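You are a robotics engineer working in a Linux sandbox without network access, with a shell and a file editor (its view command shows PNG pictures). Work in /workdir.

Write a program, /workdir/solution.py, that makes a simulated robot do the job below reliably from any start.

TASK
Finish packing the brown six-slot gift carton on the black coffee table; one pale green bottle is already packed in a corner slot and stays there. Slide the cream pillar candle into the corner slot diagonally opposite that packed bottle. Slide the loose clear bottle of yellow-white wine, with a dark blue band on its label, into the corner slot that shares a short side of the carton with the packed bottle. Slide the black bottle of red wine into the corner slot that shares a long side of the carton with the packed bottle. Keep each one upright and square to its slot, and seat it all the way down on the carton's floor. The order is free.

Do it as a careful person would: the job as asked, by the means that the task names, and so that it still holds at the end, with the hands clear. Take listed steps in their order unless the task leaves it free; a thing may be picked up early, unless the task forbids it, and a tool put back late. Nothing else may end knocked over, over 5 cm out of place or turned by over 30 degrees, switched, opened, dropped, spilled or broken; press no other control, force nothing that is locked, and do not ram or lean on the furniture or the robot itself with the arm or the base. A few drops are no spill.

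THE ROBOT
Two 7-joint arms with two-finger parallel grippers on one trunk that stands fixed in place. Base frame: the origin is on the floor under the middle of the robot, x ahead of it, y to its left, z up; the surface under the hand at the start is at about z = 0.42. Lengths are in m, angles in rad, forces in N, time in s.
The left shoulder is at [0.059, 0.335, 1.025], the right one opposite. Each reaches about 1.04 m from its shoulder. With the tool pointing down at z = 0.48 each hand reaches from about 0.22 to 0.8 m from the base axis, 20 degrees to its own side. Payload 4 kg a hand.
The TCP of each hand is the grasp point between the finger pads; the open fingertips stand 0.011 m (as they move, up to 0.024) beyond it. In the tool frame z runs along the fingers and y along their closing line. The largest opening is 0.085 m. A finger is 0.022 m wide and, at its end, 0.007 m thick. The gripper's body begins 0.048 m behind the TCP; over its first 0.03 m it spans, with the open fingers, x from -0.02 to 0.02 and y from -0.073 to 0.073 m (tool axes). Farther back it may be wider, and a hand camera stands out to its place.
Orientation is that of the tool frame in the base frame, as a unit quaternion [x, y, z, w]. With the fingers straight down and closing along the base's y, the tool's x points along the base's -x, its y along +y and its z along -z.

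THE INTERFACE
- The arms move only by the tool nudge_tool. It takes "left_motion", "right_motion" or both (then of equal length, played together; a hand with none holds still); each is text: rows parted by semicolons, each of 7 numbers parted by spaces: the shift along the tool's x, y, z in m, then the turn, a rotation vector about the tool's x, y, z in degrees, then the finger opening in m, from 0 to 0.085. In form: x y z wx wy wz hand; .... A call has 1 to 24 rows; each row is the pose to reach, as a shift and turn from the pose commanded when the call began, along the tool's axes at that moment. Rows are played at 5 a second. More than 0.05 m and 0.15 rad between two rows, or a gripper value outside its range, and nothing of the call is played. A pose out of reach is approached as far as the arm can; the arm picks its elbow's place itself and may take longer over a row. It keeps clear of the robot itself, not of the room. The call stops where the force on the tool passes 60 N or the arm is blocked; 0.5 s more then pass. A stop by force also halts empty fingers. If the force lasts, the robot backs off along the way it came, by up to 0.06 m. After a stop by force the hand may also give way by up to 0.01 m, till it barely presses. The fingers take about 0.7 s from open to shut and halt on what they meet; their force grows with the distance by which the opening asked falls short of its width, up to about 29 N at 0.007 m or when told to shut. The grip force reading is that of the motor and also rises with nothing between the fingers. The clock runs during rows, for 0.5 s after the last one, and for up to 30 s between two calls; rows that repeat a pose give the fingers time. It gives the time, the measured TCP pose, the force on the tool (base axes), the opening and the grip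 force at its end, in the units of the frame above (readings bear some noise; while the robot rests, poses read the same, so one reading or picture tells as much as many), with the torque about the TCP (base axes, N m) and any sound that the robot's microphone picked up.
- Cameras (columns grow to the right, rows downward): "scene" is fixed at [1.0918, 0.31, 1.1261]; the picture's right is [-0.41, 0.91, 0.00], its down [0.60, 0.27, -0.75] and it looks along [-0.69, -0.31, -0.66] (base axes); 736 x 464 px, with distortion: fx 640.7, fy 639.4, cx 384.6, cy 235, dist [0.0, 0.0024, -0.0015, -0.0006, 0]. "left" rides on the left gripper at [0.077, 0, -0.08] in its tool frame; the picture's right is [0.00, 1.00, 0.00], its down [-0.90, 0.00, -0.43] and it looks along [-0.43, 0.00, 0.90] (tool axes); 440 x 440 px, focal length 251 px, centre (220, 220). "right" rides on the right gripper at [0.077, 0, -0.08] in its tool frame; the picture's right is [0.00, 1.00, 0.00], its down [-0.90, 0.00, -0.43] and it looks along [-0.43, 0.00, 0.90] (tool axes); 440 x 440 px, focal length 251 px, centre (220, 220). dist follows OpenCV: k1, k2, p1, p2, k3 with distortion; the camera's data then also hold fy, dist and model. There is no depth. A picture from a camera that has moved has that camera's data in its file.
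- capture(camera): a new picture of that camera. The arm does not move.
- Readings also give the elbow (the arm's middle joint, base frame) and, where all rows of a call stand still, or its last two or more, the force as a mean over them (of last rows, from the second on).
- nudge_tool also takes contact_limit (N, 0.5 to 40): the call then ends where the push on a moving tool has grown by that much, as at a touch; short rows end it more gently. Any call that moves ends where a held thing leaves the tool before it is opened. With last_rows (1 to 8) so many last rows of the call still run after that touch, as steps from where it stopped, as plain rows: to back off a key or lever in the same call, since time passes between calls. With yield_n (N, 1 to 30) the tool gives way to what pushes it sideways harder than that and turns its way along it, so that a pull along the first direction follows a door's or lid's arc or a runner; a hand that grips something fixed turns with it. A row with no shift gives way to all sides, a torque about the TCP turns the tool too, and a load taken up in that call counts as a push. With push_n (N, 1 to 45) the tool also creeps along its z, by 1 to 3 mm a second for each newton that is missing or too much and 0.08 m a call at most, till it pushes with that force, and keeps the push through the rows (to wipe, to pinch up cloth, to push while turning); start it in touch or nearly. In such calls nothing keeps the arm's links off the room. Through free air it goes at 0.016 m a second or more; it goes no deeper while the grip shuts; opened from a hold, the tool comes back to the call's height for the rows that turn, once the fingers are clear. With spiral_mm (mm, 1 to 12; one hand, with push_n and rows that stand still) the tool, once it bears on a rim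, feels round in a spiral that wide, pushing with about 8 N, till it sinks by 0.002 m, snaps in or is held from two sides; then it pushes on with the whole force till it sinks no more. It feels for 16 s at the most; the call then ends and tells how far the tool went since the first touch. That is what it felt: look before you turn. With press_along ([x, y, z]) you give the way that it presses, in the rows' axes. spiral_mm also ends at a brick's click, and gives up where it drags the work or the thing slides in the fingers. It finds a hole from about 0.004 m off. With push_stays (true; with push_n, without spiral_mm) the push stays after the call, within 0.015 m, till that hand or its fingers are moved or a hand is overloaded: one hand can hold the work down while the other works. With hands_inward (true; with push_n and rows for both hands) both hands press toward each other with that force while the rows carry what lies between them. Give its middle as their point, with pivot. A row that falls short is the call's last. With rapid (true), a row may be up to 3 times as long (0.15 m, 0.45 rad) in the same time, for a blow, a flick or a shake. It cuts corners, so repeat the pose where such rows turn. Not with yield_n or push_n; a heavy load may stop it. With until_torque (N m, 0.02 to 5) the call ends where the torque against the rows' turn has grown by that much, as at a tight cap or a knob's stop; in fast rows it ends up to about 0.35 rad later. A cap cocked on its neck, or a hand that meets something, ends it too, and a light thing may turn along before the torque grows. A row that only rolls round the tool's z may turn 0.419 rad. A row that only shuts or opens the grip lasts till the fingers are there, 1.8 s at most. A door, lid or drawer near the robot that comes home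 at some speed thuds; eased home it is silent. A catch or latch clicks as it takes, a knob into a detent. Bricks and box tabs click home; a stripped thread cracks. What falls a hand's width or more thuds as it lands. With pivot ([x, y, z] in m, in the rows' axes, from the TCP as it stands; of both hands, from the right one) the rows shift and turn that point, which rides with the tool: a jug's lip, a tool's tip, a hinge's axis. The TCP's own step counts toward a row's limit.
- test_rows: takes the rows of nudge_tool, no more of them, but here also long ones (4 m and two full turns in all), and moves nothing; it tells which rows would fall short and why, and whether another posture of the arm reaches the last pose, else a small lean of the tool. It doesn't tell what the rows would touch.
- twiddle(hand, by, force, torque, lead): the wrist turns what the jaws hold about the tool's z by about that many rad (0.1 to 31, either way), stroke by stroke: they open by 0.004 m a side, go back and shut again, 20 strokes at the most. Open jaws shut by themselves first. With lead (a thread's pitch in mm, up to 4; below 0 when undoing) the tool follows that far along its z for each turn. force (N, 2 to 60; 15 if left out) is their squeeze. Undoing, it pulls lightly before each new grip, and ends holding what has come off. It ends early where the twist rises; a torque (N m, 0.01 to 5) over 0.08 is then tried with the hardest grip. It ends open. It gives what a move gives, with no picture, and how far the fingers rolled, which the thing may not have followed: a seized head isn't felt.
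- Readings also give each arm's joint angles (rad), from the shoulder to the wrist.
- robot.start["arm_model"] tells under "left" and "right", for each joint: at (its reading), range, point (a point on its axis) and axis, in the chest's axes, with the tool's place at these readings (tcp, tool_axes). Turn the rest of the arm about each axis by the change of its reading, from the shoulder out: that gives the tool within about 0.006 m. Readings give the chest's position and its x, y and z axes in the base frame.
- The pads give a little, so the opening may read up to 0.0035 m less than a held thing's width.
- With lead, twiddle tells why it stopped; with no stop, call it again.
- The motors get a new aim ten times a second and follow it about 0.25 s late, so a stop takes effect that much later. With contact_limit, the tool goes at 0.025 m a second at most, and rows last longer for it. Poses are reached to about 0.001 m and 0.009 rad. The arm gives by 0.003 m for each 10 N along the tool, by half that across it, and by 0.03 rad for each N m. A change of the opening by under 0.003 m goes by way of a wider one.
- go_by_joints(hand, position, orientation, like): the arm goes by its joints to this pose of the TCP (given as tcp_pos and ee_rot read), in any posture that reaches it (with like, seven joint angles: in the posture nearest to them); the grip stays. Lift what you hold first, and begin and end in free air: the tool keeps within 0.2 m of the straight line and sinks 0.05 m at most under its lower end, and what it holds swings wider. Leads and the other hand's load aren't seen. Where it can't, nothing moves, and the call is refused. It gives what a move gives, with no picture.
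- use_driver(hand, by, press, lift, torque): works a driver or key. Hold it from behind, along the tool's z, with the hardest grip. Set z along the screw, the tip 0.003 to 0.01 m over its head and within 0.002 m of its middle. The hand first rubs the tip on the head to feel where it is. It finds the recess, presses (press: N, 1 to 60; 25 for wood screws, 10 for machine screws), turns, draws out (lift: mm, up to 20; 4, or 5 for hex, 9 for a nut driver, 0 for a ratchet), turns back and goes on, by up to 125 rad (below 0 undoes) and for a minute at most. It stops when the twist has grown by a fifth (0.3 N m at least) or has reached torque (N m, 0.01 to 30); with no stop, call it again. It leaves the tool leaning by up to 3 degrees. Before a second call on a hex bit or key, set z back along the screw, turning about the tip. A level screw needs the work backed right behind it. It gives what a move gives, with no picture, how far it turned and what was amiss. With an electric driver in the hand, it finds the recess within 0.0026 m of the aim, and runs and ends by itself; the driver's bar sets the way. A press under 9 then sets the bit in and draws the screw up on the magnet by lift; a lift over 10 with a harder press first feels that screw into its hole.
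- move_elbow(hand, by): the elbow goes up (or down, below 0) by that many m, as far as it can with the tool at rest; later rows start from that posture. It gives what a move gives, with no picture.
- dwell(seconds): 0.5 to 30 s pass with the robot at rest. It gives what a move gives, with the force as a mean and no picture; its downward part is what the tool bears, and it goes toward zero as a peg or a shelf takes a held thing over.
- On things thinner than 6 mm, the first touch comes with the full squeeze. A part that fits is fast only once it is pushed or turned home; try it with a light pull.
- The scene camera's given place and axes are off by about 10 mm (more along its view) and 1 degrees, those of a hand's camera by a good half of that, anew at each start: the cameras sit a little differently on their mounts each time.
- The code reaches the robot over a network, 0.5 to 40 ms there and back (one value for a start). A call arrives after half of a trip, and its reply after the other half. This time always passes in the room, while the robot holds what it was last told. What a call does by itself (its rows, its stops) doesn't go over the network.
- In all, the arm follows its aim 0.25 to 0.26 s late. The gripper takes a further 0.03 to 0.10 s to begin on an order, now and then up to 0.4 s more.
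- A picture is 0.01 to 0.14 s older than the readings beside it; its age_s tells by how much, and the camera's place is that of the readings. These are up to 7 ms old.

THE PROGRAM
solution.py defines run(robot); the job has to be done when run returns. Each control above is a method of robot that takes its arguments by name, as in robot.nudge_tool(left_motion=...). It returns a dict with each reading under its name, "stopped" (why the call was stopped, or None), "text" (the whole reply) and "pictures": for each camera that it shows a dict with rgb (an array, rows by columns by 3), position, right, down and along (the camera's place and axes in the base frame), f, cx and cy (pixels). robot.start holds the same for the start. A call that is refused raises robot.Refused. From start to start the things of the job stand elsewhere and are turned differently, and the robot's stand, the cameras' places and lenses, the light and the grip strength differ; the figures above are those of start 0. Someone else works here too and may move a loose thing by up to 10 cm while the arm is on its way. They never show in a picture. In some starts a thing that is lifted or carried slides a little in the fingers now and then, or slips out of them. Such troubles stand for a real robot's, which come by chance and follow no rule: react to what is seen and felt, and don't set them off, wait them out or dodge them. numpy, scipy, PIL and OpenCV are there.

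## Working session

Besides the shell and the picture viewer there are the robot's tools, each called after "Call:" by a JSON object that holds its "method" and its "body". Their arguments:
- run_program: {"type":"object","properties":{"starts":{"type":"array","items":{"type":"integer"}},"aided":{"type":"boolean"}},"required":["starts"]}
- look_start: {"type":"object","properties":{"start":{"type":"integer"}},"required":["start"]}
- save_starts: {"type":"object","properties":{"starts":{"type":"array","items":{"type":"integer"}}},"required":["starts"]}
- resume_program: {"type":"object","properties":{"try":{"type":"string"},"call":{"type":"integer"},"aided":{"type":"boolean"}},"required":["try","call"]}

Start 0 reads:
time_s: 0.0
left_tcp_pos: [0.4777, 0.2592, 0.6966]
left_ee_rot: [-0.001, 1.0, 0.0, 0.0]
left_force: [-0.2, 0.4, -0.4]
left_wrist_torque: [0.01, -0.06, 0.01]
left_finger_gap: 0.0849
left_grip_force: 0.1
left_joint angles: [-0.103, 0.906, -0.394, 1.932, 0.756, 0.456, 2.29]
left_elbow: [0.39, 0.3683, 1.285]
right_tcp_pos: [0.516, -0.1699, 0.697]
right_ee_rot: [-0.001, 1.0, 0.0, 0.0]
right_force: [0.5, -0.3, 0.0]
right_wrist_torque: [-0.01, 0.01, -0.01]
right_finger_gap: 0.0849
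right_grip_force: 0.0
right_joint angles: [0.126, 0.949, -0.332, 1.721, 0.522, 0.56, 2.367]
right_elbow: [0.3995, -0.2937, 1.2712]
chest position: [-0.0001, -0.0, 1.0247]
chest axes: [[1.0, 0.0004, 0.0], [-0.0004, 1.0, 0.0], [0.0, 0.0, 1.0]]
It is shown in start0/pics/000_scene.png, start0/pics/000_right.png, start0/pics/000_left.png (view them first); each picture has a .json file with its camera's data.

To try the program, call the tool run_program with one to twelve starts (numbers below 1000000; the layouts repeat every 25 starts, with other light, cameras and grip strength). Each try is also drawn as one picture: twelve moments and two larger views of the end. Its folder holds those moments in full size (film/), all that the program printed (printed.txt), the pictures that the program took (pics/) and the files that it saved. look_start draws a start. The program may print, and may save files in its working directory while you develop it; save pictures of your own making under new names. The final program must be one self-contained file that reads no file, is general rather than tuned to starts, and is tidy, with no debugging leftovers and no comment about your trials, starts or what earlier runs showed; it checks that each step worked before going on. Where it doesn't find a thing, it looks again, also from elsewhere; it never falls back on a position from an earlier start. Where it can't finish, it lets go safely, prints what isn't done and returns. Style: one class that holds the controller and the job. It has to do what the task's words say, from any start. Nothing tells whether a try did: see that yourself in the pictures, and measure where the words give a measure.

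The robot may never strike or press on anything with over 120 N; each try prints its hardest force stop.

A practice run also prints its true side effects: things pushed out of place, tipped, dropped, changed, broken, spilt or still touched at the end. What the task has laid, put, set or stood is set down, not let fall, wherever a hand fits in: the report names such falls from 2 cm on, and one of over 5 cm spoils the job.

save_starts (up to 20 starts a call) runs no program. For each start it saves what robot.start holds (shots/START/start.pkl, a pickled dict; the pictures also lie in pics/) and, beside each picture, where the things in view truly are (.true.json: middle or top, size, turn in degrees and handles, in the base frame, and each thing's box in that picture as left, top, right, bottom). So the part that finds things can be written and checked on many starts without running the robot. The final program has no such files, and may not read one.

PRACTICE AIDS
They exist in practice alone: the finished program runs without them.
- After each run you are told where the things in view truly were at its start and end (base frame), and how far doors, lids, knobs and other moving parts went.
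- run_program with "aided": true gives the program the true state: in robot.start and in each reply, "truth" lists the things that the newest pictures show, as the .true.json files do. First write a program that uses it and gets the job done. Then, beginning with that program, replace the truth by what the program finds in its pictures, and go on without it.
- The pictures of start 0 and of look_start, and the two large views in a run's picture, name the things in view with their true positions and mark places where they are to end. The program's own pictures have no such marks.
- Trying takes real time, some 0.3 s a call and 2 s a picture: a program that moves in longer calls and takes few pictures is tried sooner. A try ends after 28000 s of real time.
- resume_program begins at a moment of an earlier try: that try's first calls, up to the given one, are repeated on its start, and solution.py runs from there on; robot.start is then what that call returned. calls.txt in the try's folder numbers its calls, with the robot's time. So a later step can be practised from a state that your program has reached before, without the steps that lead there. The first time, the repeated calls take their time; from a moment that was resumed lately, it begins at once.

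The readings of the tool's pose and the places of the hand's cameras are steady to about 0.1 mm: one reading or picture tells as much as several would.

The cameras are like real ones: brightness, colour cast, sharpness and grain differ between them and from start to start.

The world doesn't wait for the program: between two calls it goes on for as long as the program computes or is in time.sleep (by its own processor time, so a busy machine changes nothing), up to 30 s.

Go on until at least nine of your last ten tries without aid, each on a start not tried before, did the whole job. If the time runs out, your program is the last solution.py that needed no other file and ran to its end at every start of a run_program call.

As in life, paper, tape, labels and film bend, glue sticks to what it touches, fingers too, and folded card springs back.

```bash
cd /workdir && ls -laR . | head -50 && cat start0/pics/*.json && nproc && python3 -V
```

```text
.:
total 16
drwxr-xr-x  4 agent agent 4096 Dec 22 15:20 .
drwxr-xr-x 22 root  root  4096 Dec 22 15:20 ..
drwxr-xr-x  2 agent agent 4096 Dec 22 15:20 pics
drwxr-xr-x  3 agent agent 4096 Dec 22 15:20 start0

./pics:
total 8
drwxr-xr-x 2 agent agent 4096 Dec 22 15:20 .
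drwxr-xr-x 4 agent agent 4096 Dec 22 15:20 ..

./start0:
total 12
drwxr-xr-x 3 agent agent 4096 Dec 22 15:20 .
drwxr-xr-x 4 agent agent 4096 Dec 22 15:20 ..
drwxr-xr-x 2 agent agent 4096 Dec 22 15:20 pics

./start0/pics:
total 992
drwxr-xr-x 2 agent agent   4096 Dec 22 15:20 .
drwxr-xr-x 3 agent agent   4096 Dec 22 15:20 ..
-rw-r--r-- 1 agent agent    196 Jan  1  1970 000_left.json
-rw-r--r-- 1 agent agent 249170 Jan  1  1970 000_left.png
-rw-r--r-- 1 agent agent    196 Jan  1  1970 000_right.json
-rw-r--r-- 1 agent agent 273463 Jan  1  1970 000_right.png
-rw-r--r-- 1 agent agent    270 Jan  1  1970 000_scene.json
-rw-r--r-- 1 agent agent 467016 Jan  1  1970 000_scene.png
{"position": [0.4007, 0.2597, 0.7766], "right": [-0.001, 1.0, -0.0007], "down": [0.9029, 0.0011, 0.4298], "along": [0.4298, -0.0002, -0.9029], "f": 250.6, "cx": 220.0, "cy": 220.0, "age_s": 0.125}{"position": [0.4383, -0.171, 0.7773], "right": [-0.0008, 1.0, -0.0001], "down": [0.9032, 0.0007, 0.4294], "along": [0.4294, 0.0002, -0.9032], "f": 250.6, "cx": 220.0, "cy": 220.0, "age_s": 0.103}{"position": [1.0918, 0.31, 1.1261], "right": [-0.4082, 0.9129, 0.0], "down": [0.603, 0.2697, -0.7508], "along": [-0.6854, -0.3065, -0.6605], "f": 640.7, "cx": 384.6, "cy": 235.0, "fy": 639.4, "dist": [0.0, 0.0024, -0.0015, -0.0006, 0], "model": "radial", "age_s": 0.12}2
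Python 3.13.15
```

View /workdir/start0/pics/000_scene.png

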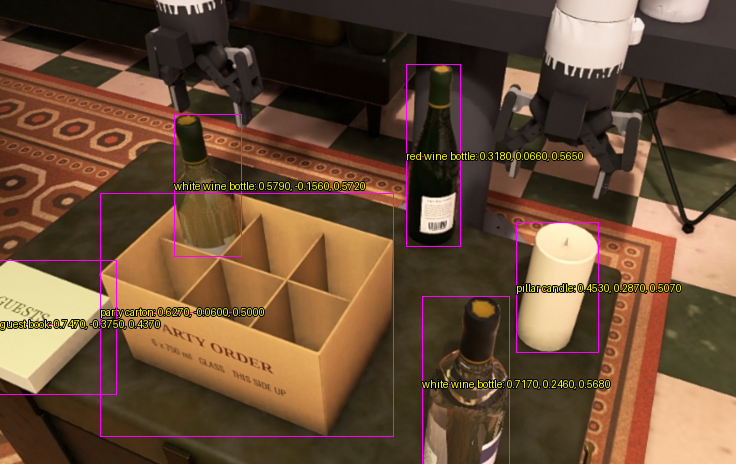

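View /workdir/start0/pics/000_right.png

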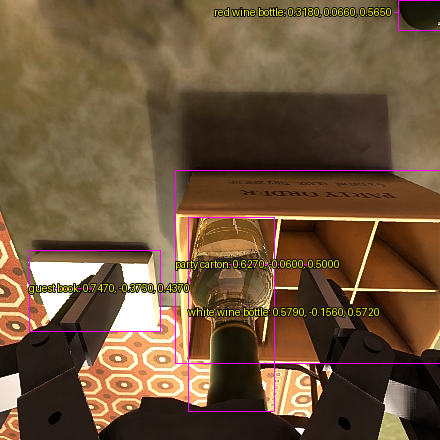

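View /workdir/start0/pics/000_left.png

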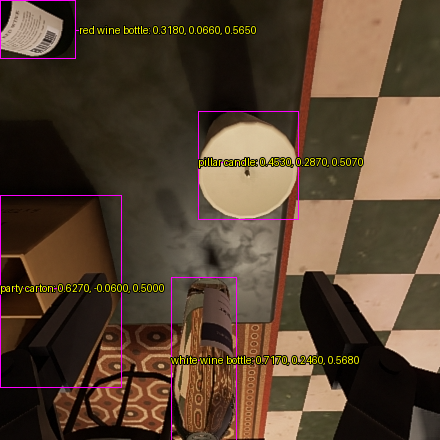

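Call:
{"method": "save_starts", "body": {"starts": [0,1,2,3,4,5,6,7,8,9,10,11,12,13,14]}}

```text
shots/0: start.pkl, pics/000_scene.true.json, pics/000_right.true.json, pics/000_left.true.json
shots/1: start.pkl, pics/000_scene.true.json, pics/000_right.true.json, pics/000_left.true.json
start 2: the simulator could not run this start; take another
shots/3: start.pkl, pics/000_scene.true.json, pics/000_right.true.json, pics/000_left.true.json
shots/4: start.pkl, pics/000_scene.true.json, pics/000_right.true.json, pics/000_left.true.json
shots/5: start.pkl, pics/000_scene.true.json, pics/000_right.true.json, pics/000_left.true.json
shots/6: start.pkl, pics/000_scene.true.json, pics/000_right.true.json, pics/000_left.true.json
shots/7: start.pkl, pics/000_scene.true.json, pics/000_right.true.json, pics/000_left.true.json
shots/8: start.pkl, pics/000_scene.true.json, pics/000_right.true.json, pics/000_left.true.json
shots/9: start.pkl, pics/000_scene.true.json, pics/000_right.true.json, pics/000_left.true.json
shots/10: start.pkl, pics/000_scene.true.json, pics/000_right.true.json, pics/000_left.true.json
shots/11: start.pkl, pics/000_scene.true.json, pics/000_right.true.json, pics/000_left.true.json
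shots/12: start.pkl, pics/000_scene.true.json, pics/000_right.true.json, pics/000_left.true.json
shots/13: start.pkl, pics/000_scene.true.json, pics/000_right.true.json, pics/000_left.true.json
shots/14: start.pkl, pics/000_scene.true.json, pics/000_right.true.json, pics/000_left.true.json
```

```bash
cd /workdir && ls -R shots/0 && cat shots/0/pics/000_scene.true.json && python3 -c "
import pickle,pprint
d=pickle.load(open('shots/0/start.pkl','rb'))
for k,v in d.items():
    if k=='pictures':
        for c,p in v.items(): print(c,{a:(b.shape if a=='rgb' else b) for a,b in p.items()})
    else: print(k,':',v)
"; pip list 2>/dev/null; free -g
```

```text
shots/0:
pics
start.pkl

shots/0/pics:
000_left.json
000_left.png
000_left.true.json
000_right.json
000_right.png
000_right.true.json
000_scene.json
000_scene.png
000_scene.true.json
{"time_s": 0.0, "things": [{"name": "pillar candle", "centre": [0.453, 0.287, 0.507], "size": [0.076, 0.076, 0.175], "yaw": 28.0, "tilt": 0, "foot_top_z": [0.42, 0.595], "box": [516, 222, 598, 352]}, {"name": "white wine bottle", "centre": [0.717, 0.246, 0.568], "size": [0.075, 0.075, 0.296], "yaw": -154.0, "tilt": 0, "foot_top_z": [0.42, 0.716], "box": [422, 296, 509, 477]}, {"name": "red wine bottle", "centre": [0.318, 0.066, 0.565], "size": [0.08, 0.08, 0.291], "yaw": -54.0, "tilt": 0, "foot_top_z": [0.42, 0.711], "box": [406, 64, 460, 246]}, {"name": "white wine bottle", "centre": [0.579, -0.156, 0.572], "size": [0.075, 0.075, 0.296], "yaw": 90.0, "tilt": 0, "foot_top_z": [0.424, 0.72], "box": [174, 114, 241, 256]}, {"name": "party carton", "centre": [0.627, -0.06, 0.5], "size": [0.294, 0.198, 0.16], "yaw": 90.0, "tilt": 0, "foot_top_z": [0.42, 0.58], "box": [100, 193, 393, 436]}, {"name": "guest book", "centre": [0.747, -0.375, 0.437],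 "size": [0.19, 0.15, 0.035], "yaw": 90.0, "tilt": 0, "foot_top_z": [0.42, 0.455], "box": [-3, 260, 116, 394]}]}stopped : None
text : time_s: 0.0
left_tcp_pos: [0.4777, 0.2592, 0.6966]
left_ee_rot: [-0.001, 1.0, 0.0, 0.0]
left_force: [-0.2, 0.4, -0.4]
left_wrist_torque: [0.01, -0.06, 0.01]
left_finger_gap: 0.0849
left_grip_force: 0.1
left_joint angles: [-0.103, 0.906, -0.394, 1.932, 0.756, 0.456, 2.29]
left_elbow: [0.39, 0.3683, 1.285]
right_tcp_pos: [0.516, -0.1699, 0.697]
right_ee_rot: [-0.001, 1.0, 0.0, 0.0]
right_force: [0.5, -0.3, 0.0]
right_wrist_torque: [-0.01, 0.01, -0.01]
right_finger_gap: 0.0849
right_grip_force: 0.0
right_joint angles: [0.126, 0.949, -0.332, 1.721, 0.522, 0.56, 2.367]
right_elbow: [0.3995, -0.2937, 1.2712]
chest position: [-0.0001, -0.0, 1.0247]
chest axes: [[1.0, 0.0004, 0.0], [-0.0004, 1.0, 0.0], [0.0, 0.0, 1.0]]
time_s : 0.0
left_tcp_pos : [0.4777, 0.2592, 0.6966]
left_ee_rot : [-0.001, 1.0, 0.0, 0.0]
left_force : [-0.2, 0.4, -0.4]
left_wrist_torque : [0.01, -0.06, 0.01]
left_finger_gap : 0.0849
left_grip_force : 0.1
left_joint angles : [-0.103, 0.906, -0.394, 1.932, 0.756, 0.456, 2.29]
left_elbow : [0.39, 0.3683, 1.285]
right_tcp_pos : [0.516, -0.1699, 0.697]
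right_ee_rot : [-0.001, 1.0, 0.0, 0.0]
right_force : [0.5, -0.3, 0.0]
right_wrist_torque : [-0.01, 0.01, -0.01]
right_finger_gap : 0.0849
right_grip_force : 0.0
right_joint angles : [0.126, 0.949, -0.332, 1.721, 0.522, 0.56, 2.367]
right_elbow : [0.3995, -0.2937, 1.2712]
chest position : [-0.0001, -0.0, 1.0247]
chest axes : [[1.0, 0.0004, 0.0], [-0.0004, 1.0, 0.0], [0.0, 0.0, 1.0]]
scene {'position': array([1.0918, 0.31  , 1.1261]), 'right': array([-0.4082,  0.9129,  0.    ]), 'down': array([ 0.603 ,  0.2697, -0.7508]), 'along': array([-0.6854, -0.3065, -0.6605]), 'f': 640.7, 'cx': 384.6, 'cy': 235.0, 'fy': 639.4, 'dist': array([ 0.    ,  0.0024, -0.0015, -0.0006,  0.    ]), 'model': 'radial', 'age_s': 0.12, 'rgb': (464, 736, 3)}
right {'position': array([ 0.4383, -0.171 ,  0.7773]), 'right': array([-8.e-04,  1.e+00, -1.e-04]), 'down': array([9.032e-01, 7.000e-04, 4.294e-01]), 'along': array([ 4.294e-01,  2.000e-04, -9.032e-01]), 'f': 250.6, 'cx': 220.0, 'cy': 220.0, 'age_s': 0.103, 'rgb': (440, 440, 3)}
left {'position': array([0.4007, 0.2597, 0.7766]), 'right': array([-1.e-03,  1.e+00, -7.e-04]), 'down': array([0.9029, 0.0011, 0.4298]), 'along': array([ 4.298e-01, -2.000e-04, -9.029e-01]), 'f': 250.6, 'cx': 220.0, 'cy': 220.0, 'age_s': 0.125, 'rgb': (440, 440, 3)}
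arm_model : {'left': {'at': [-0.1028, 0.90583, -0.39427, 1.93156, 0.75538, 0.45588, 2.2904], 'range': [[-3.05433, 3.05433], [-2.19911, 2.19911], [-3.05433, 3.05433], [0.03491, 2.53073], [-3.05433, 3.05433], [-2.04204, 2.04204], [-3.05433, 3.05433]], 'point': [[0.06, 0.33, -0.1284], [0.0594, 0.3353, 0.0], [0.2235, 0.3587, 0.1298], [0.3873, 0.3697, 0.2616], [0.447, 0.2946, 0.0764], [0.4776, 0.2594, -0.0187], [0.4776, 0.2591, -0.1861]], 'axis': [[0.0, 0.0, -1.0], [-0.1026, 0.9947, 0.0], [0.7828, 0.0808, 0.6171], [0.1411, 0.9427, -0.3023], [0.2908, -0.3314, -0.8976], [0.7515, 0.6597, -0.0001], [0.0004, -0.0006, -1.0]], 'slides': [False, False, False, False, False, False, False], 'tcp': [0.4776, 0.259, -0.3282], 'tool_axes': [[-1.0, -0.0009, -0.0004], [-0.0009, 1.0, -0.0006], [0.0004, -0.0006, -1.0]]}, 'right': {'at': [0.12549, 0.94998, -0.33091, 1.72055, 0.52116, 0.55938, 2.36667], 'range': [[-3.05433, 3.05433], [-2.19911, 2.19911], [-3.05433, 3.05433], [0.03491, 2.53073], [-3.05433, 3.05433], [-2.04204, 2.04204], [-3.05433, 3.05433]], 'point': [[0.06, -0.33, -0.1284], [0.0607, -0.3353, 0.0], [0.2313, -0.3202, 0.1224], [0.3991, -0.293, 0.2464], [0.4761, -0.2097, 0.0715], [0.5162, -0.1702, -0.0183], [0.5161, -0.1701, -0.1858]], 'axis': [[0.0, 0.0, 1.0], [-0.1251, 0.9921, 0.0], [-0.807, -0.1018, -0.5817], [-0.3058, 0.9147, 0.2642], [-0.3791, -0.3715, 0.8475], [-0.7, 0.7141, 0.0], [-0.0001, 0.0, 1.0]], 'slides': [False, False, False, False, False, False, False], 'tcp': [0.5161, -0.1701, -0.3278], 'tool_axes': [[-1.0, -0.0005, -0.0001], [-0.0005, 1.0, 0.0], [0.0001, 0.0, -1.0]]}}
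               total        used        free      shared  buff/cache   available
Mem:               3           0           3           0           0           3
Swap:              0           0           0
```

```bash
cd /workdir && python3 -c "
from PIL import Image
import glob,os
ids=[0,1,3,4,5,6,7,8,9,10,11,12,13,14]
for n,grp in enumerate([ids[:6],ids[6:12],ids[12:]]):
    W=Image.new('RGB',(736*2,464*3))
    for i,s in enumerate(grp):
        im=Image.open(f'shots/{s}/pics/000_scene.png'); print(s,im.size)
        W.paste(im,((i%2)*736,(i//2)*464))
    W.save(f'/tmp/m{n}.png')
"
```

```text
0 (736, 464)
1 (736, 464)
3 (736, 464)
4 (736, 464)
5 (736, 464)
6 (736, 464)
7 (736, 464)
8 (736, 464)
9 (736, 464)
10 (736, 464)
11 (736, 464)
12 (736, 464)
13 (736, 464)
14 (736, 464)
```

View /tmp/m0.png

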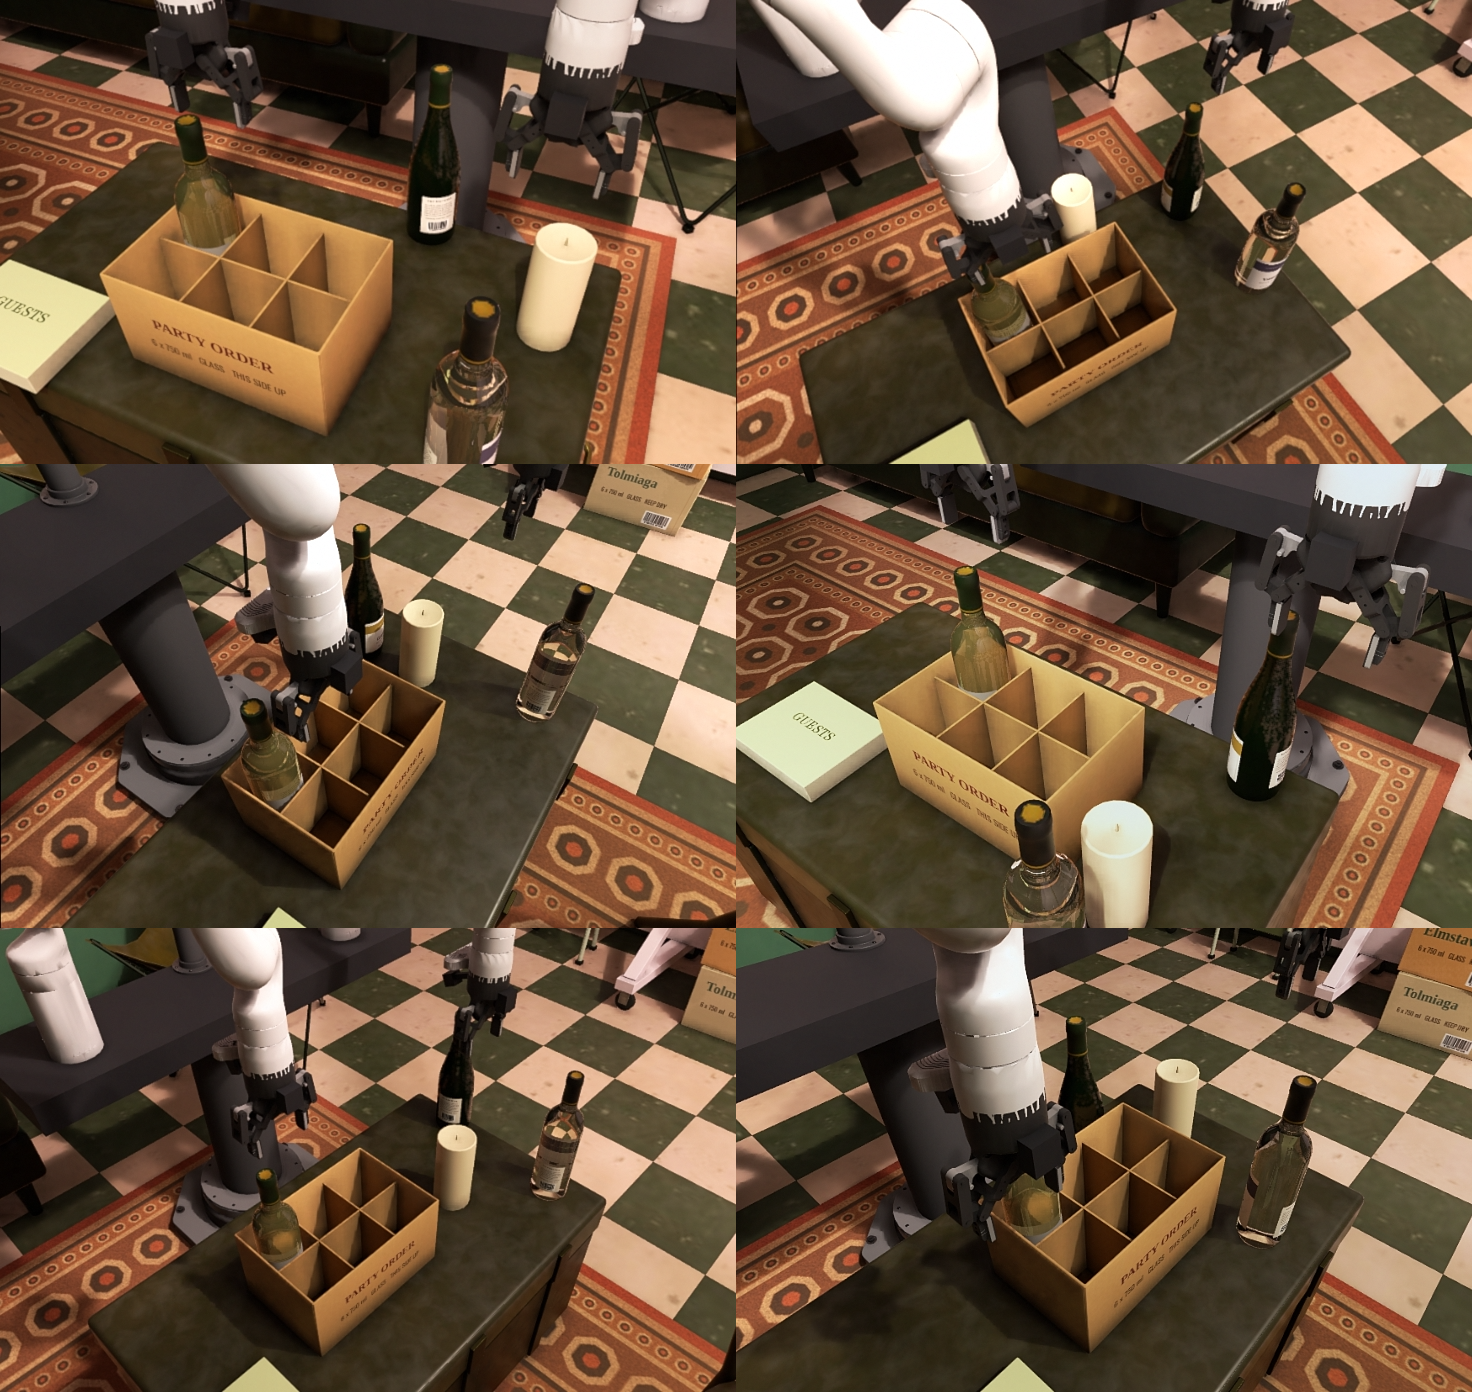

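View /tmp/m1.png

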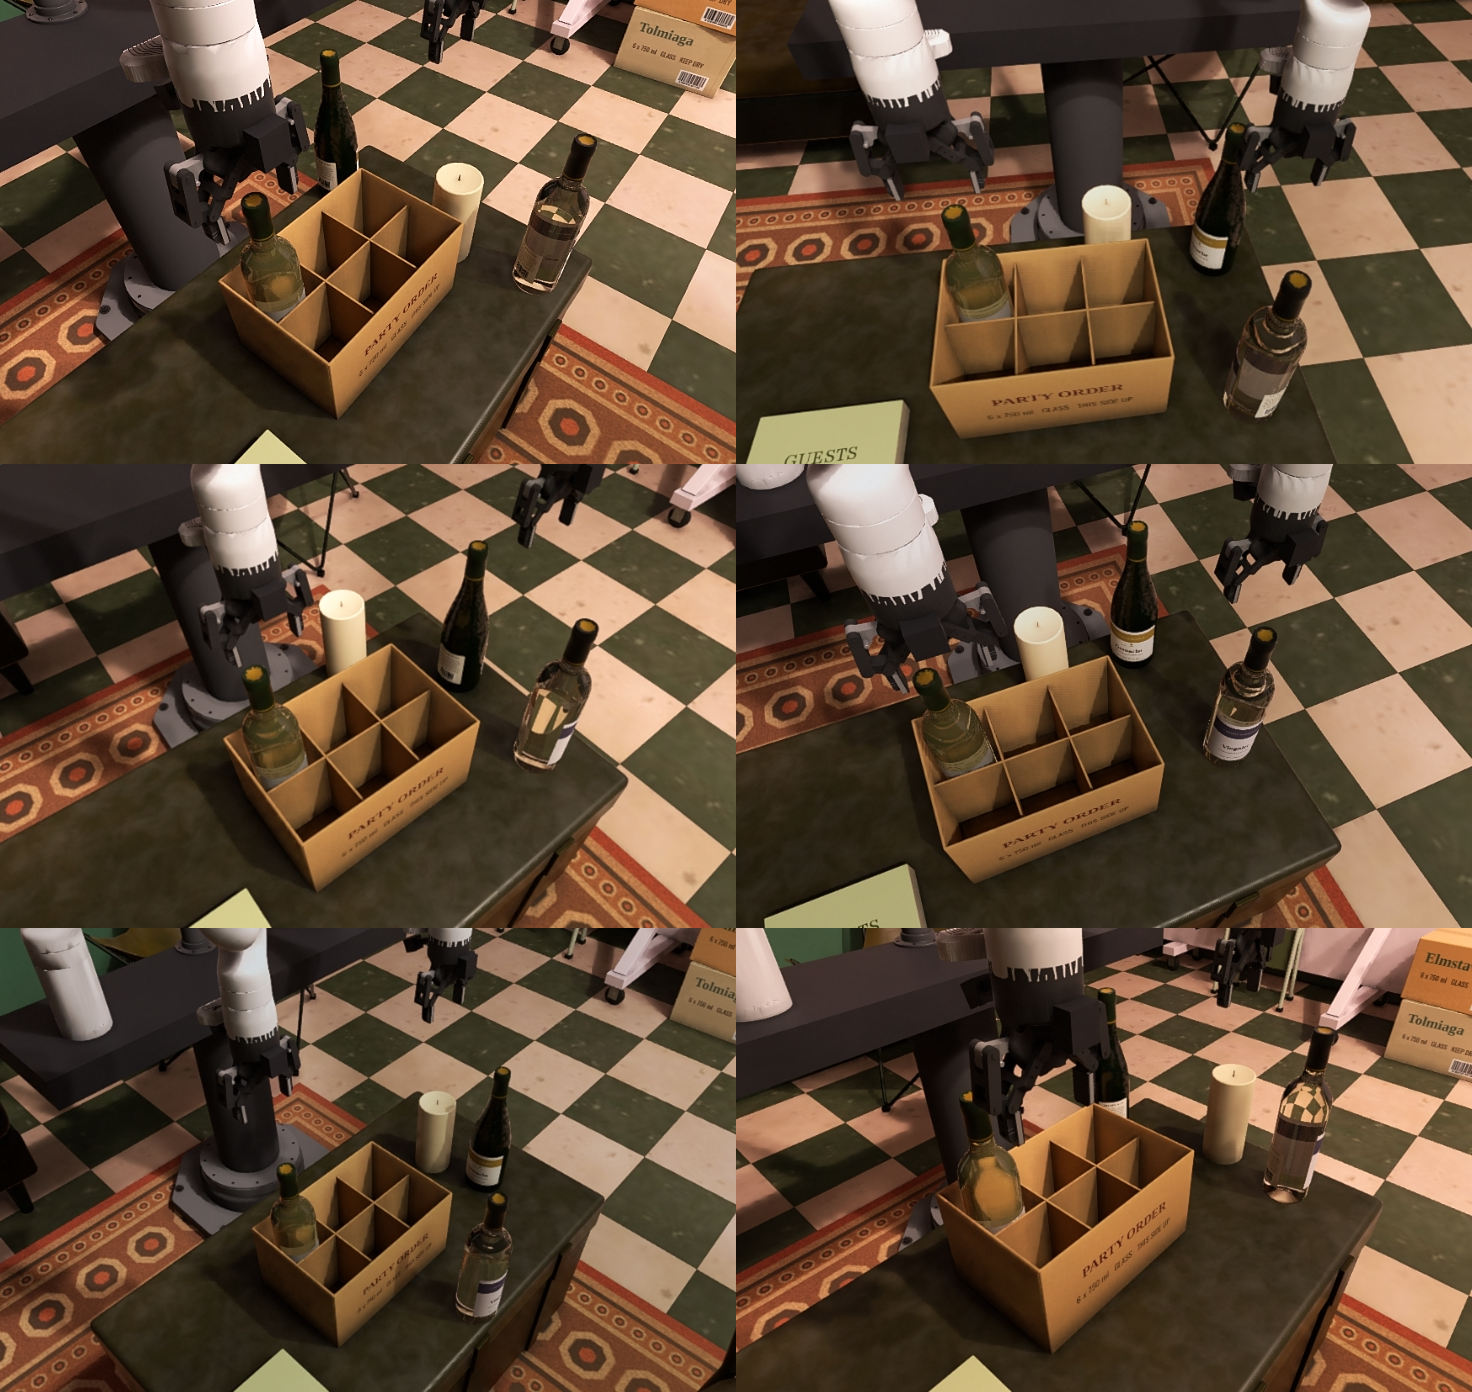

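```bash
cd /workdir && python3 -c "
import json,pickle
for s in [0,1,3,4,5,6,7,8,9,10,11,12,13,14]:
    d=pickle.load(open(f'shots/{s}/start.pkl','rb'))
    print('==',s,d['left_tcp_pos'],d['right_tcp_pos'],d['chest position'],d['pictures']['scene']['position'],d['pictures']['scene']['f'],d['pictures']['left']['f'],d['pictures']['right']['f'])
    seen={}
    for c in ['scene','left','right']:
        for t in json.load(open(f'shots/{s}/pics/000_{c}.true.json'))['things']:
            seen[(t['name'],tuple(t['centre']))]=t
    for t in sorted(seen.values(),key=lambda t:t['name']): print('   ',t['name'],t['centre'],t['size'],t['yaw'],t['foot_top_z'])
"; python3 -c "
import cv2,scipy,numpy,PIL; print(cv2.__version__,scipy.__version__,numpy.__version__,PIL.__version__)"; python3 -c "import torch" ; python3 -c "import matplotlib"; python3 -c "import sklearn"; which gcc g++
```

```text
== 0 [0.4777, 0.2592, 0.6966] [0.516, -0.1699, 0.697] [-0.0001, -0.0, 1.0247] [1.0918 0.31   1.1261] 640.7 250.6 250.6
    guest book [0.747, -0.375, 0.437] [0.19, 0.15, 0.035] 90.0 [0.42, 0.455]
    party carton [0.627, -0.06, 0.5] [0.294, 0.198, 0.16] 90.0 [0.42, 0.58]
    pillar candle [0.453, 0.287, 0.507] [0.076, 0.076, 0.175] 28.0 [0.42, 0.595]
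    red wine bottle [0.318, 0.066, 0.565] [0.08, 0.08, 0.291] -54.0 [0.42, 0.711]
    white wine bottle [0.717, 0.246, 0.568] [0.075, 0.075, 0.296] -154.0 [0.42, 0.716]
    white wine bottle [0.579, -0.156, 0.572] [0.075, 0.075, 0.296] 90.0 [0.424, 0.72]
== 1 [0.484, 0.2469, 0.7616] [0.5935, -0.2082, 0.741] [0.0001, -0.0, 1.0247] [ 0.923  -0.227   1.2857] 478.9 250.6 250.6
4.12.0 1.16.1 2.3.5 12.3.0Traceback (most recent call last):
  File "<string>", line 9, in <module>
    seen[(t['name'],tuple(t['centre']))]=t
                          ~^^^^^^^^^^
KeyError: 'centre'
Traceback (most recent call last):
  File "<string>", line 1, in <module>
    import torch
ModuleNotFoundError: No module named 'torch'
Traceback (most recent call last):
  File "<string>", line 1, in <module>
    import matplotlib
ModuleNotFoundError: No module named 'matplotlib'
Traceback (most recent call last):
  File "<string>", line 1, in <module>
    import sklearn
ModuleNotFoundError: No module named 'sklearn'
which: no gcc in (/usr/local/sbin:/usr/local/bin:/usr/sbin:/usr/bin:/sbin:/bin)
which: no g++ in (/usr/local/sbin:/usr/local/bin:/usr/sbin:/usr/bin:/sbin:/bin)
```

```bash
cd /workdir && cat > /tmp/list.py <<'E'
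import json,pickle,sys,os
for s in sorted(int(x) for x in os.listdir('shots')):
    if len(sys.argv)>1 and s<int(sys.argv[1]): continue
    d=pickle.load(open(f'shots/{s}/start.pkl','rb'))
    print('==',s,d['left_tcp_pos'],d['right_tcp_pos'],d['chest position'],d['pictures']['scene']['position'],d['pictures']['scene']['f'],d['pictures']['left']['f'],d['pictures']['right']['f'])
    seen={}
    for c in ['scene','left','right']:
        for t in json.load(open(f'shots/{s}/pics/000_{c}.true.json'))['things']:
            if 'centre' not in t:
                if s==1: print('   ??',t)
                continue
            seen[(t['name'],tuple(t['centre']))]=t
    for t in sorted(seen.values(),key=lambda t:t['name']):
        if t['centre'][2]>0.4 and abs(t['centre'][1])<0.7: print('   ',t['name'],t['centre'],t['size'],t['yaw'],t.get('foot_top_z'))
E
python3 /tmp/list.py
```

```text
== 0 [0.4777, 0.2592, 0.6966] [0.516, -0.1699, 0.697] [-0.0001, -0.0, 1.0247] [1.0918 0.31   1.1261] 640.7 250.6 250.6
    guest book [0.747, -0.375, 0.437] [0.19, 0.15, 0.035] 90.0 [0.42, 0.455]
    party carton [0.627, -0.06, 0.5] [0.294, 0.198, 0.16] 90.0 [0.42, 0.58]
    pillar candle [0.453, 0.287, 0.507] [0.076, 0.076, 0.175] 28.0 [0.42, 0.595]
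    red wine bottle [0.318, 0.066, 0.565] [0.08, 0.08, 0.291] -54.0 [0.42, 0.711]
    white wine bottle [0.717, 0.246, 0.568] [0.075, 0.075, 0.296] -154.0 [0.42, 0.716]
    white wine bottle [0.579, -0.156, 0.572] [0.075, 0.075, 0.296] 90.0 [0.424, 0.72]
== 1 [0.484, 0.2469, 0.7616] [0.5935, -0.2082, 0.741] [0.0001, -0.0, 1.0247] [ 0.923  -0.227   1.2857] 478.9 250.6 250.6
   ?? {'name': 'party carton third slot', 'top': [0.664, -0.064, 0.424], 'size': [0.091, 0.091], 'yaw': 90.0}
   ?? {'name': 'party carton third slot', 'top': [0.664, -0.064, 0.424], 'size': [0.091, 0.091], 'yaw': 90.0}
   ?? {'name': 'party carton third slot', 'top': [0.664, -0.064, 0.424], 'size': [0.091, 0.091], 'yaw': 90.0}
    guest book [0.736, -0.475, 0.437] [0.19, 0.15, 0.035] 90.0 [0.42, 0.455]
    party carton [0.616, -0.16, 0.5] [0.294, 0.198, 0.16] 90.0 [0.42, 0.58]
    pillar candle [0.421, -0.049, 0.507] [0.076, 0.076, 0.175] 175.0 [0.42, 0.595]
    red wine bottle [0.464, 0.177, 0.565] [0.08, 0.08, 0.291] -50.0 [0.42, 0.711]
    white wine bottle [0.686, 0.204, 0.568] [0.075, 0.075, 0.296] 90.0 [0.42, 0.716]
    white wine bottle [0.568, -0.256, 0.572] [0.075, 0.075, 0.296] 90.0 [0.424, 0.72]
== 3 [0.5688, 0.4795, 0.6667] [0.5366, -0.085, 0.6731] [-0.0001, -0.0001, 1.0248] [ 0.8039 -0.3723  1.2   ] 488.3 250.6 250.6
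    guest book [0.658, -0.375, 0.437] [0.19, 0.15, 0.035] 90.0 [0.42, 0.455]
    party carton [0.538, -0.06, 0.5] [0.294, 0.198, 0.16] 90.0 [0.42, 0.58]
    pillar candle [0.507, 0.235, 0.507] [0.076, 0.076, 0.175] -75.0 [0.42, 0.595]
    red wine bottle [0.375, 0.234, 0.565] [0.08, 0.08, 0.291] 112.0 [0.42, 0.711]
    white wine bottle [0.746, 0.288, 0.568] [0.075, 0.075, 0.296] -178.0 [0.42, 0.716]
    white wine bottle [0.49, -0.156, 0.572] [0.075, 0.075, 0.296] 90.0 [0.424, 0.72]
== 4 [0.4909, 0.2335, 0.7706] [0.4882, -0.2391, 0.7547] [0.0002, -0.0, 1.0249] [0.9985 0.3491 1.1078] 640.7 250.6 250.6
    guest book [0.71, -0.427, 0.437] [0.19, 0.15, 0.035] 90.0 [0.42, 0.455]
    party carton [0.59, -0.112, 0.5] [0.294, 0.198, 0.16] 90.0 [0.42, 0.58]
    pillar candle [0.674, 0.12, 0.507] [0.076, 0.076, 0.175] 95.0 [0.42, 0.595]
    red wine bottle [0.386, 0.159, 0.565] [0.08, 0.08, 0.291] 2.0 [0.42, 0.711]
    white wine bottle [0.782, 0.113, 0.568] [0.075, 0.075, 0.296] -145.0 [0.42, 0.716]
    white wine bottle [0.542, -0.208, 0.572] [0.075, 0.075, 0.296] 90.0 [0.424, 0.72]
== 5 [0.5525, 0.2314, 0.7154] [0.4971, -0.2196, 0.7273] [-0.0001, -0.0, 1.0248] [ 1.1532 -0.6376  1.3987] 640.7 250.6 250.6
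    party carton [0.59, -0.189, 0.5] [0.294, 0.198, 0.16] 90.0 [0.42, 0.58]
    pillar candle [0.613, 0.098, 0.507] [0.076, 0.076, 0.175] -150.0 [0.42, 0.595]
    red wine bottle [0.462, 0.287, 0.565] [0.08, 0.08, 0.291] -162.0 [0.42, 0.711]
    white wine bottle [0.746, 0.256, 0.568] [0.075, 0.075, 0.296] -161.0 [0.42, 0.716]
    white wine bottle [0.542, -0.285, 0.572] [0.075, 0.075, 0.296] 90.0 [0.424, 0.72]
== 6 [0.5633, 0.4155, 0.7218] [0.5646, -0.1821, 0.6772] [-0.0001, -0.0, 1.0248] [ 0.8749 -0.3885  1.0847] 517.5 250.6 250.6
    guest book [0.66, -0.337, 0.437] [0.19, 0.15, 0.035] 90.0 [0.42, 0.455]
    party carton [0.54, -0.022, 0.5] [0.294, 0.198, 0.16] 90.0 [0.42, 0.58]
    pillar candle [0.459, 0.249, 0.507] [0.076, 0.076, 0.175] -21.0 [0.42, 0.595]
    red wine bottle [0.373, 0.095, 0.565] [0.08, 0.08, 0.291] 108.0 [0.42, 0.711]
    white wine bottle [0.702, 0.169, 0.568] [0.075, 0.075, 0.296] -86.0 [0.42, 0.716]
    white wine bottle [0.492, -0.118, 0.572] [0.075, 0.075, 0.296] 90.0 [0.424, 0.72]
== 7 [0.4674, 0.3564, 0.7184] [0.5316, -0.1125, 0.7563] [0.0002, 0.0001, 1.0249] [ 0.8489 -0.3268  1.1329] 515.9 250.6 250.6
    guest book [0.66, -0.305, 0.437] [0.19, 0.15, 0.035] 90.0 [0.42, 0.455]
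    party carton [0.54, 0.01, 0.5] [0.294, 0.198, 0.16] 90.0 [0.42, 0.58]
    pillar candle [0.584, 0.227, 0.507] [0.076, 0.076, 0.175] -173.0 [0.42, 0.595]
    red wine bottle [0.327, 0.22, 0.565] [0.08, 0.08, 0.291] -180.0 [0.42, 0.711]
    white wine bottle [0.738, 0.26, 0.568] [0.075, 0.075, 0.296] 154.0 [0.42, 0.716]
    white wine bottle [0.492, -0.086, 0.572] [0.075, 0.075, 0.296] 90.0 [0.424, 0.72]
== 8 [0.4866, 0.2413, 0.6679] [0.501, -0.2102, 0.7264] [-0.0, 0.0001, 1.0247] [ 1.0188 -0.0504  1.1844] 541.2 250.6 250.6
    guest book [0.71, -0.409, 0.437] [0.19, 0.15, 0.035] 90.0 [0.42, 0.455]
    party carton [0.59, -0.094, 0.5] [0.294, 0.198, 0.16] 90.0 [0.42, 0.58]
    pillar candle [0.417, 0.001, 0.507] [0.076, 0.076, 0.175] -101.0 [0.42, 0.595]
    red wine bottle [0.422, 0.186, 0.565] [0.08, 0.08, 0.291] 22.0 [0.42, 0.711]
    white wine bottle [0.688, 0.175, 0.568] [0.075, 0.075, 0.296] -61.0 [0.42, 0.716]
    white wine bottle [0.542, -0.19, 0.572] [0.075, 0.075, 0.296] 90.0 [0.424, 0.72]
== 9 [0.5531, 0.3545, 0.7168] [0.4532, -0.0781, 0.6663] [-0.0, 0.0, 1.0249] [ 0.9521 -0.2657  1.1677] 535.7 250.6 250.6
    guest book [0.71, -0.354, 0.437] [0.19, 0.15, 0.035] 90.0 [0.42, 0.455]
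    party carton [0.59, -0.039, 0.5] [0.294, 0.198, 0.16] 90.0 [0.42, 0.58]
    pillar candle [0.376, 0.095, 0.507] [0.076, 0.076, 0.175] -88.0 [0.42, 0.595]
    red wine bottle [0.518, 0.249, 0.565] [0.08, 0.08, 0.291] -172.0 [0.42, 0.711]
    white wine bottle [0.726, 0.23, 0.568] [0.075, 0.075, 0.296] 131.0 [0.42, 0.716]
    white wine bottle [0.542, -0.135, 0.572] [0.075, 0.075, 0.296] 90.0 [0.424, 0.72]
== 10 [0.4831, 0.2487, 0.6821] [0.5125, -0.1809, 0.7511] [-0.0, 0.0, 1.0248] [ 0.8992 -0.1467  1.2411] 545.6 250.6 250.6
    guest book [0.66, -0.426, 0.437] [0.19, 0.15, 0.035] 90.0 [0.42, 0.455]
    party carton [0.54, -0.111, 0.5] [0.294, 0.198, 0.16] 90.0 [0.42, 0.58]
    pillar candle [0.352, -0.043, 0.507] [0.076, 0.076, 0.175] -109.0 [0.42, 0.595]
    red wine bottle [0.341, 0.124, 0.565] [0.08, 0.08, 0.291] 52.0 [0.42, 0.711]
    white wine bottle [0.585, 0.185, 0.568] [0.075, 0.075, 0.296] 69.0 [0.42, 0.716]
    white wine bottle [0.492, -0.207, 0.572] [0.075, 0.075, 0.296] 90.0 [0.424, 0.72]
== 11 [0.5214, 0.1531, 0.7654] [0.4799, -0.2545, 0.7548] [0.0, -0.0001, 1.0248] [ 1.1589 -0.7096  1.4228] 640.7 250.6 250.6
    party carton [0.64, -0.214, 0.5] [0.294, 0.198, 0.16] 90.0 [0.42, 0.58]
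    pillar candle [0.567, 0.1, 0.507] [0.076, 0.076, 0.175] 160.0 [0.42, 0.595]
    red wine bottle [0.685, 0.13, 0.565] [0.08, 0.08, 0.291] 4.0 [0.42, 0.711]
    white wine bottle [0.862, -0.135, 0.568] [0.075, 0.075, 0.296] 95.0 [0.42, 0.716]
    white wine bottle [0.592, -0.31, 0.572] [0.075, 0.075, 0.296] 90.0 [0.424, 0.72]
== 12 [0.4885, 0.238, 0.7125] [0.5674, -0.2514, 0.7496] [0.0, -0.0, 1.0247] [ 0.8939 -0.5337  1.0166] 530.8 250.6 250.6
    guest book [0.61, -0.475, 0.437] [0.19, 0.15, 0.035] 90.0 [0.42, 0.455]
    party carton [0.49, -0.16, 0.5] [0.294, 0.198, 0.16] 90.0 [0.42, 0.58]
    pillar candle [0.52, 0.202, 0.507] [0.076, 0.076, 0.175] -164.0 [0.42, 0.595]
    red wine bottle [0.319, 0.103, 0.565] [0.08, 0.08, 0.291] -122.0 [0.42, 0.711]
    white wine bottle [0.661, 0.178, 0.568] [0.075, 0.075, 0.296] 140.0 [0.42, 0.716]
    white wine bottle [0.442, -0.256, 0.572] [0.075, 0.075, 0.296] 90.0 [0.424, 0.72]
== 13 [0.5291, 0.2956, 0.7495] [0.5275, -0.1307, 0.7501] [-0.0001, 0.0001, 1.0248] [0.9188 0.352  1.2231] 633.9 250.6 250.6
    guest book [0.66, -0.342, 0.437] [0.19, 0.15, 0.035] 90.0 [0.42, 0.455]
    party carton [0.54, -0.027, 0.5] [0.294, 0.198, 0.16] 90.0 [0.42, 0.58]
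    pillar candle [0.609, 0.323, 0.507] [0.076, 0.076, 0.175] 46.0 [0.42, 0.595]
    red wine bottle [0.354, 0.146, 0.565] [0.08, 0.08, 0.291] -80.0 [0.42, 0.711]
    white wine bottle [0.719, 0.177, 0.568] [0.075, 0.075, 0.296] 110.0 [0.42, 0.716]
    white wine bottle [0.492, -0.123, 0.572] [0.075, 0.075, 0.296] 90.0 [0.424, 0.72]
== 14 [0.524, 0.1451, 0.7351] [0.4756, -0.2632, 0.7271] [-0.0001, 0.0, 1.0248] [1.0098 0.2476 1.1942] 640.7 250.6 250.6
    party carton [0.59, -0.21, 0.5] [0.294, 0.198, 0.16] 90.0 [0.42, 0.58]
    pillar candle [0.573, 0.085, 0.507] [0.076, 0.076, 0.175] -76.0 [0.42, 0.595]
    red wine bottle [0.378, -0.098, 0.565] [0.08, 0.08, 0.291] -85.0 [0.42, 0.711]
    white wine bottle [0.729, 0.203, 0.568] [0.075, 0.075, 0.296] -167.0 [0.42, 0.716]
    white wine bottle [0.542, -0.306, 0.572] [0.075, 0.075, 0.296] 90.0 [0.424, 0.72]
```

```bash
cd /workdir && python3 -c "
import json,glob
seen={}
for f in sorted(glob.glob('shots/*/pics/*.true.json')):
    for t in json.load(open(f))['things']:
        seen.setdefault(t['name'],(f,t))
for k,v in seen.items(): print(v)
"; python3 -c "
from PIL import Image
ids=[1,3,4,5,6,7]
W=Image.new('RGB',(440*4,440*3))
for i,s in enumerate(ids):
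    for j,c in enumerate(['right','left']):
        W.paste(Image.open(f'/workdir/shots/{s}/pics/000_{c}.png'),(((i%2)*2+j)*440,(i//2)*440))
W.save('/tmp/h0.png')
"
```

```text
('shots/0/pics/000_left.true.json', {'name': 'pillar candle', 'centre': [0.453, 0.287, 0.507], 'size': [0.076, 0.076, 0.175], 'yaw': 28.0, 'tilt': 0, 'foot_top_z': [0.42, 0.595], 'box': [198, 111, 298, 219]})
('shots/0/pics/000_left.true.json', {'name': 'white wine bottle', 'centre': [0.717, 0.246, 0.568], 'size': [0.075, 0.075, 0.296], 'yaw': -154.0, 'tilt': 0, 'foot_top_z': [0.42, 0.716], 'box': [171, 277, 236, 440]})
('shots/0/pics/000_left.true.json', {'name': 'red wine bottle', 'centre': [0.318, 0.066, 0.565], 'size': [0.08, 0.08, 0.291], 'yaw': -54.0, 'tilt': 0, 'foot_top_z': [0.42, 0.711], 'box': [0, 0, 75, 58]})
('shots/0/pics/000_left.true.json', {'name': 'party carton', 'centre': [0.627, -0.06, 0.5], 'size': [0.294, 0.198, 0.16], 'yaw': 90.0, 'tilt': 0, 'foot_top_z': [0.42, 0.58], 'box': [0, 195, 121, 387]})
('shots/0/pics/000_left.true.json', {'name': 'guest book', 'centre': [0.747, -0.375, 0.437], 'size': [0.19, 0.15, 0.035], 'yaw': 90.0, 'tilt': 0, 'foot_top_z': [0.42, 0.455]})
('shots/1/pics/000_left.true.json', {'name': 'party carton third slot', 'top': [0.664, -0.064, 0.424], 'size': [0.091, 0.091], 'yaw': 90.0})
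('shots/12/pics/000_left.true.json', {'name': 'party carton first slot', 'top': [0.538, -0.256, 0.424], 'size': [0.091, 0.091], 'yaw': 90.0})
```

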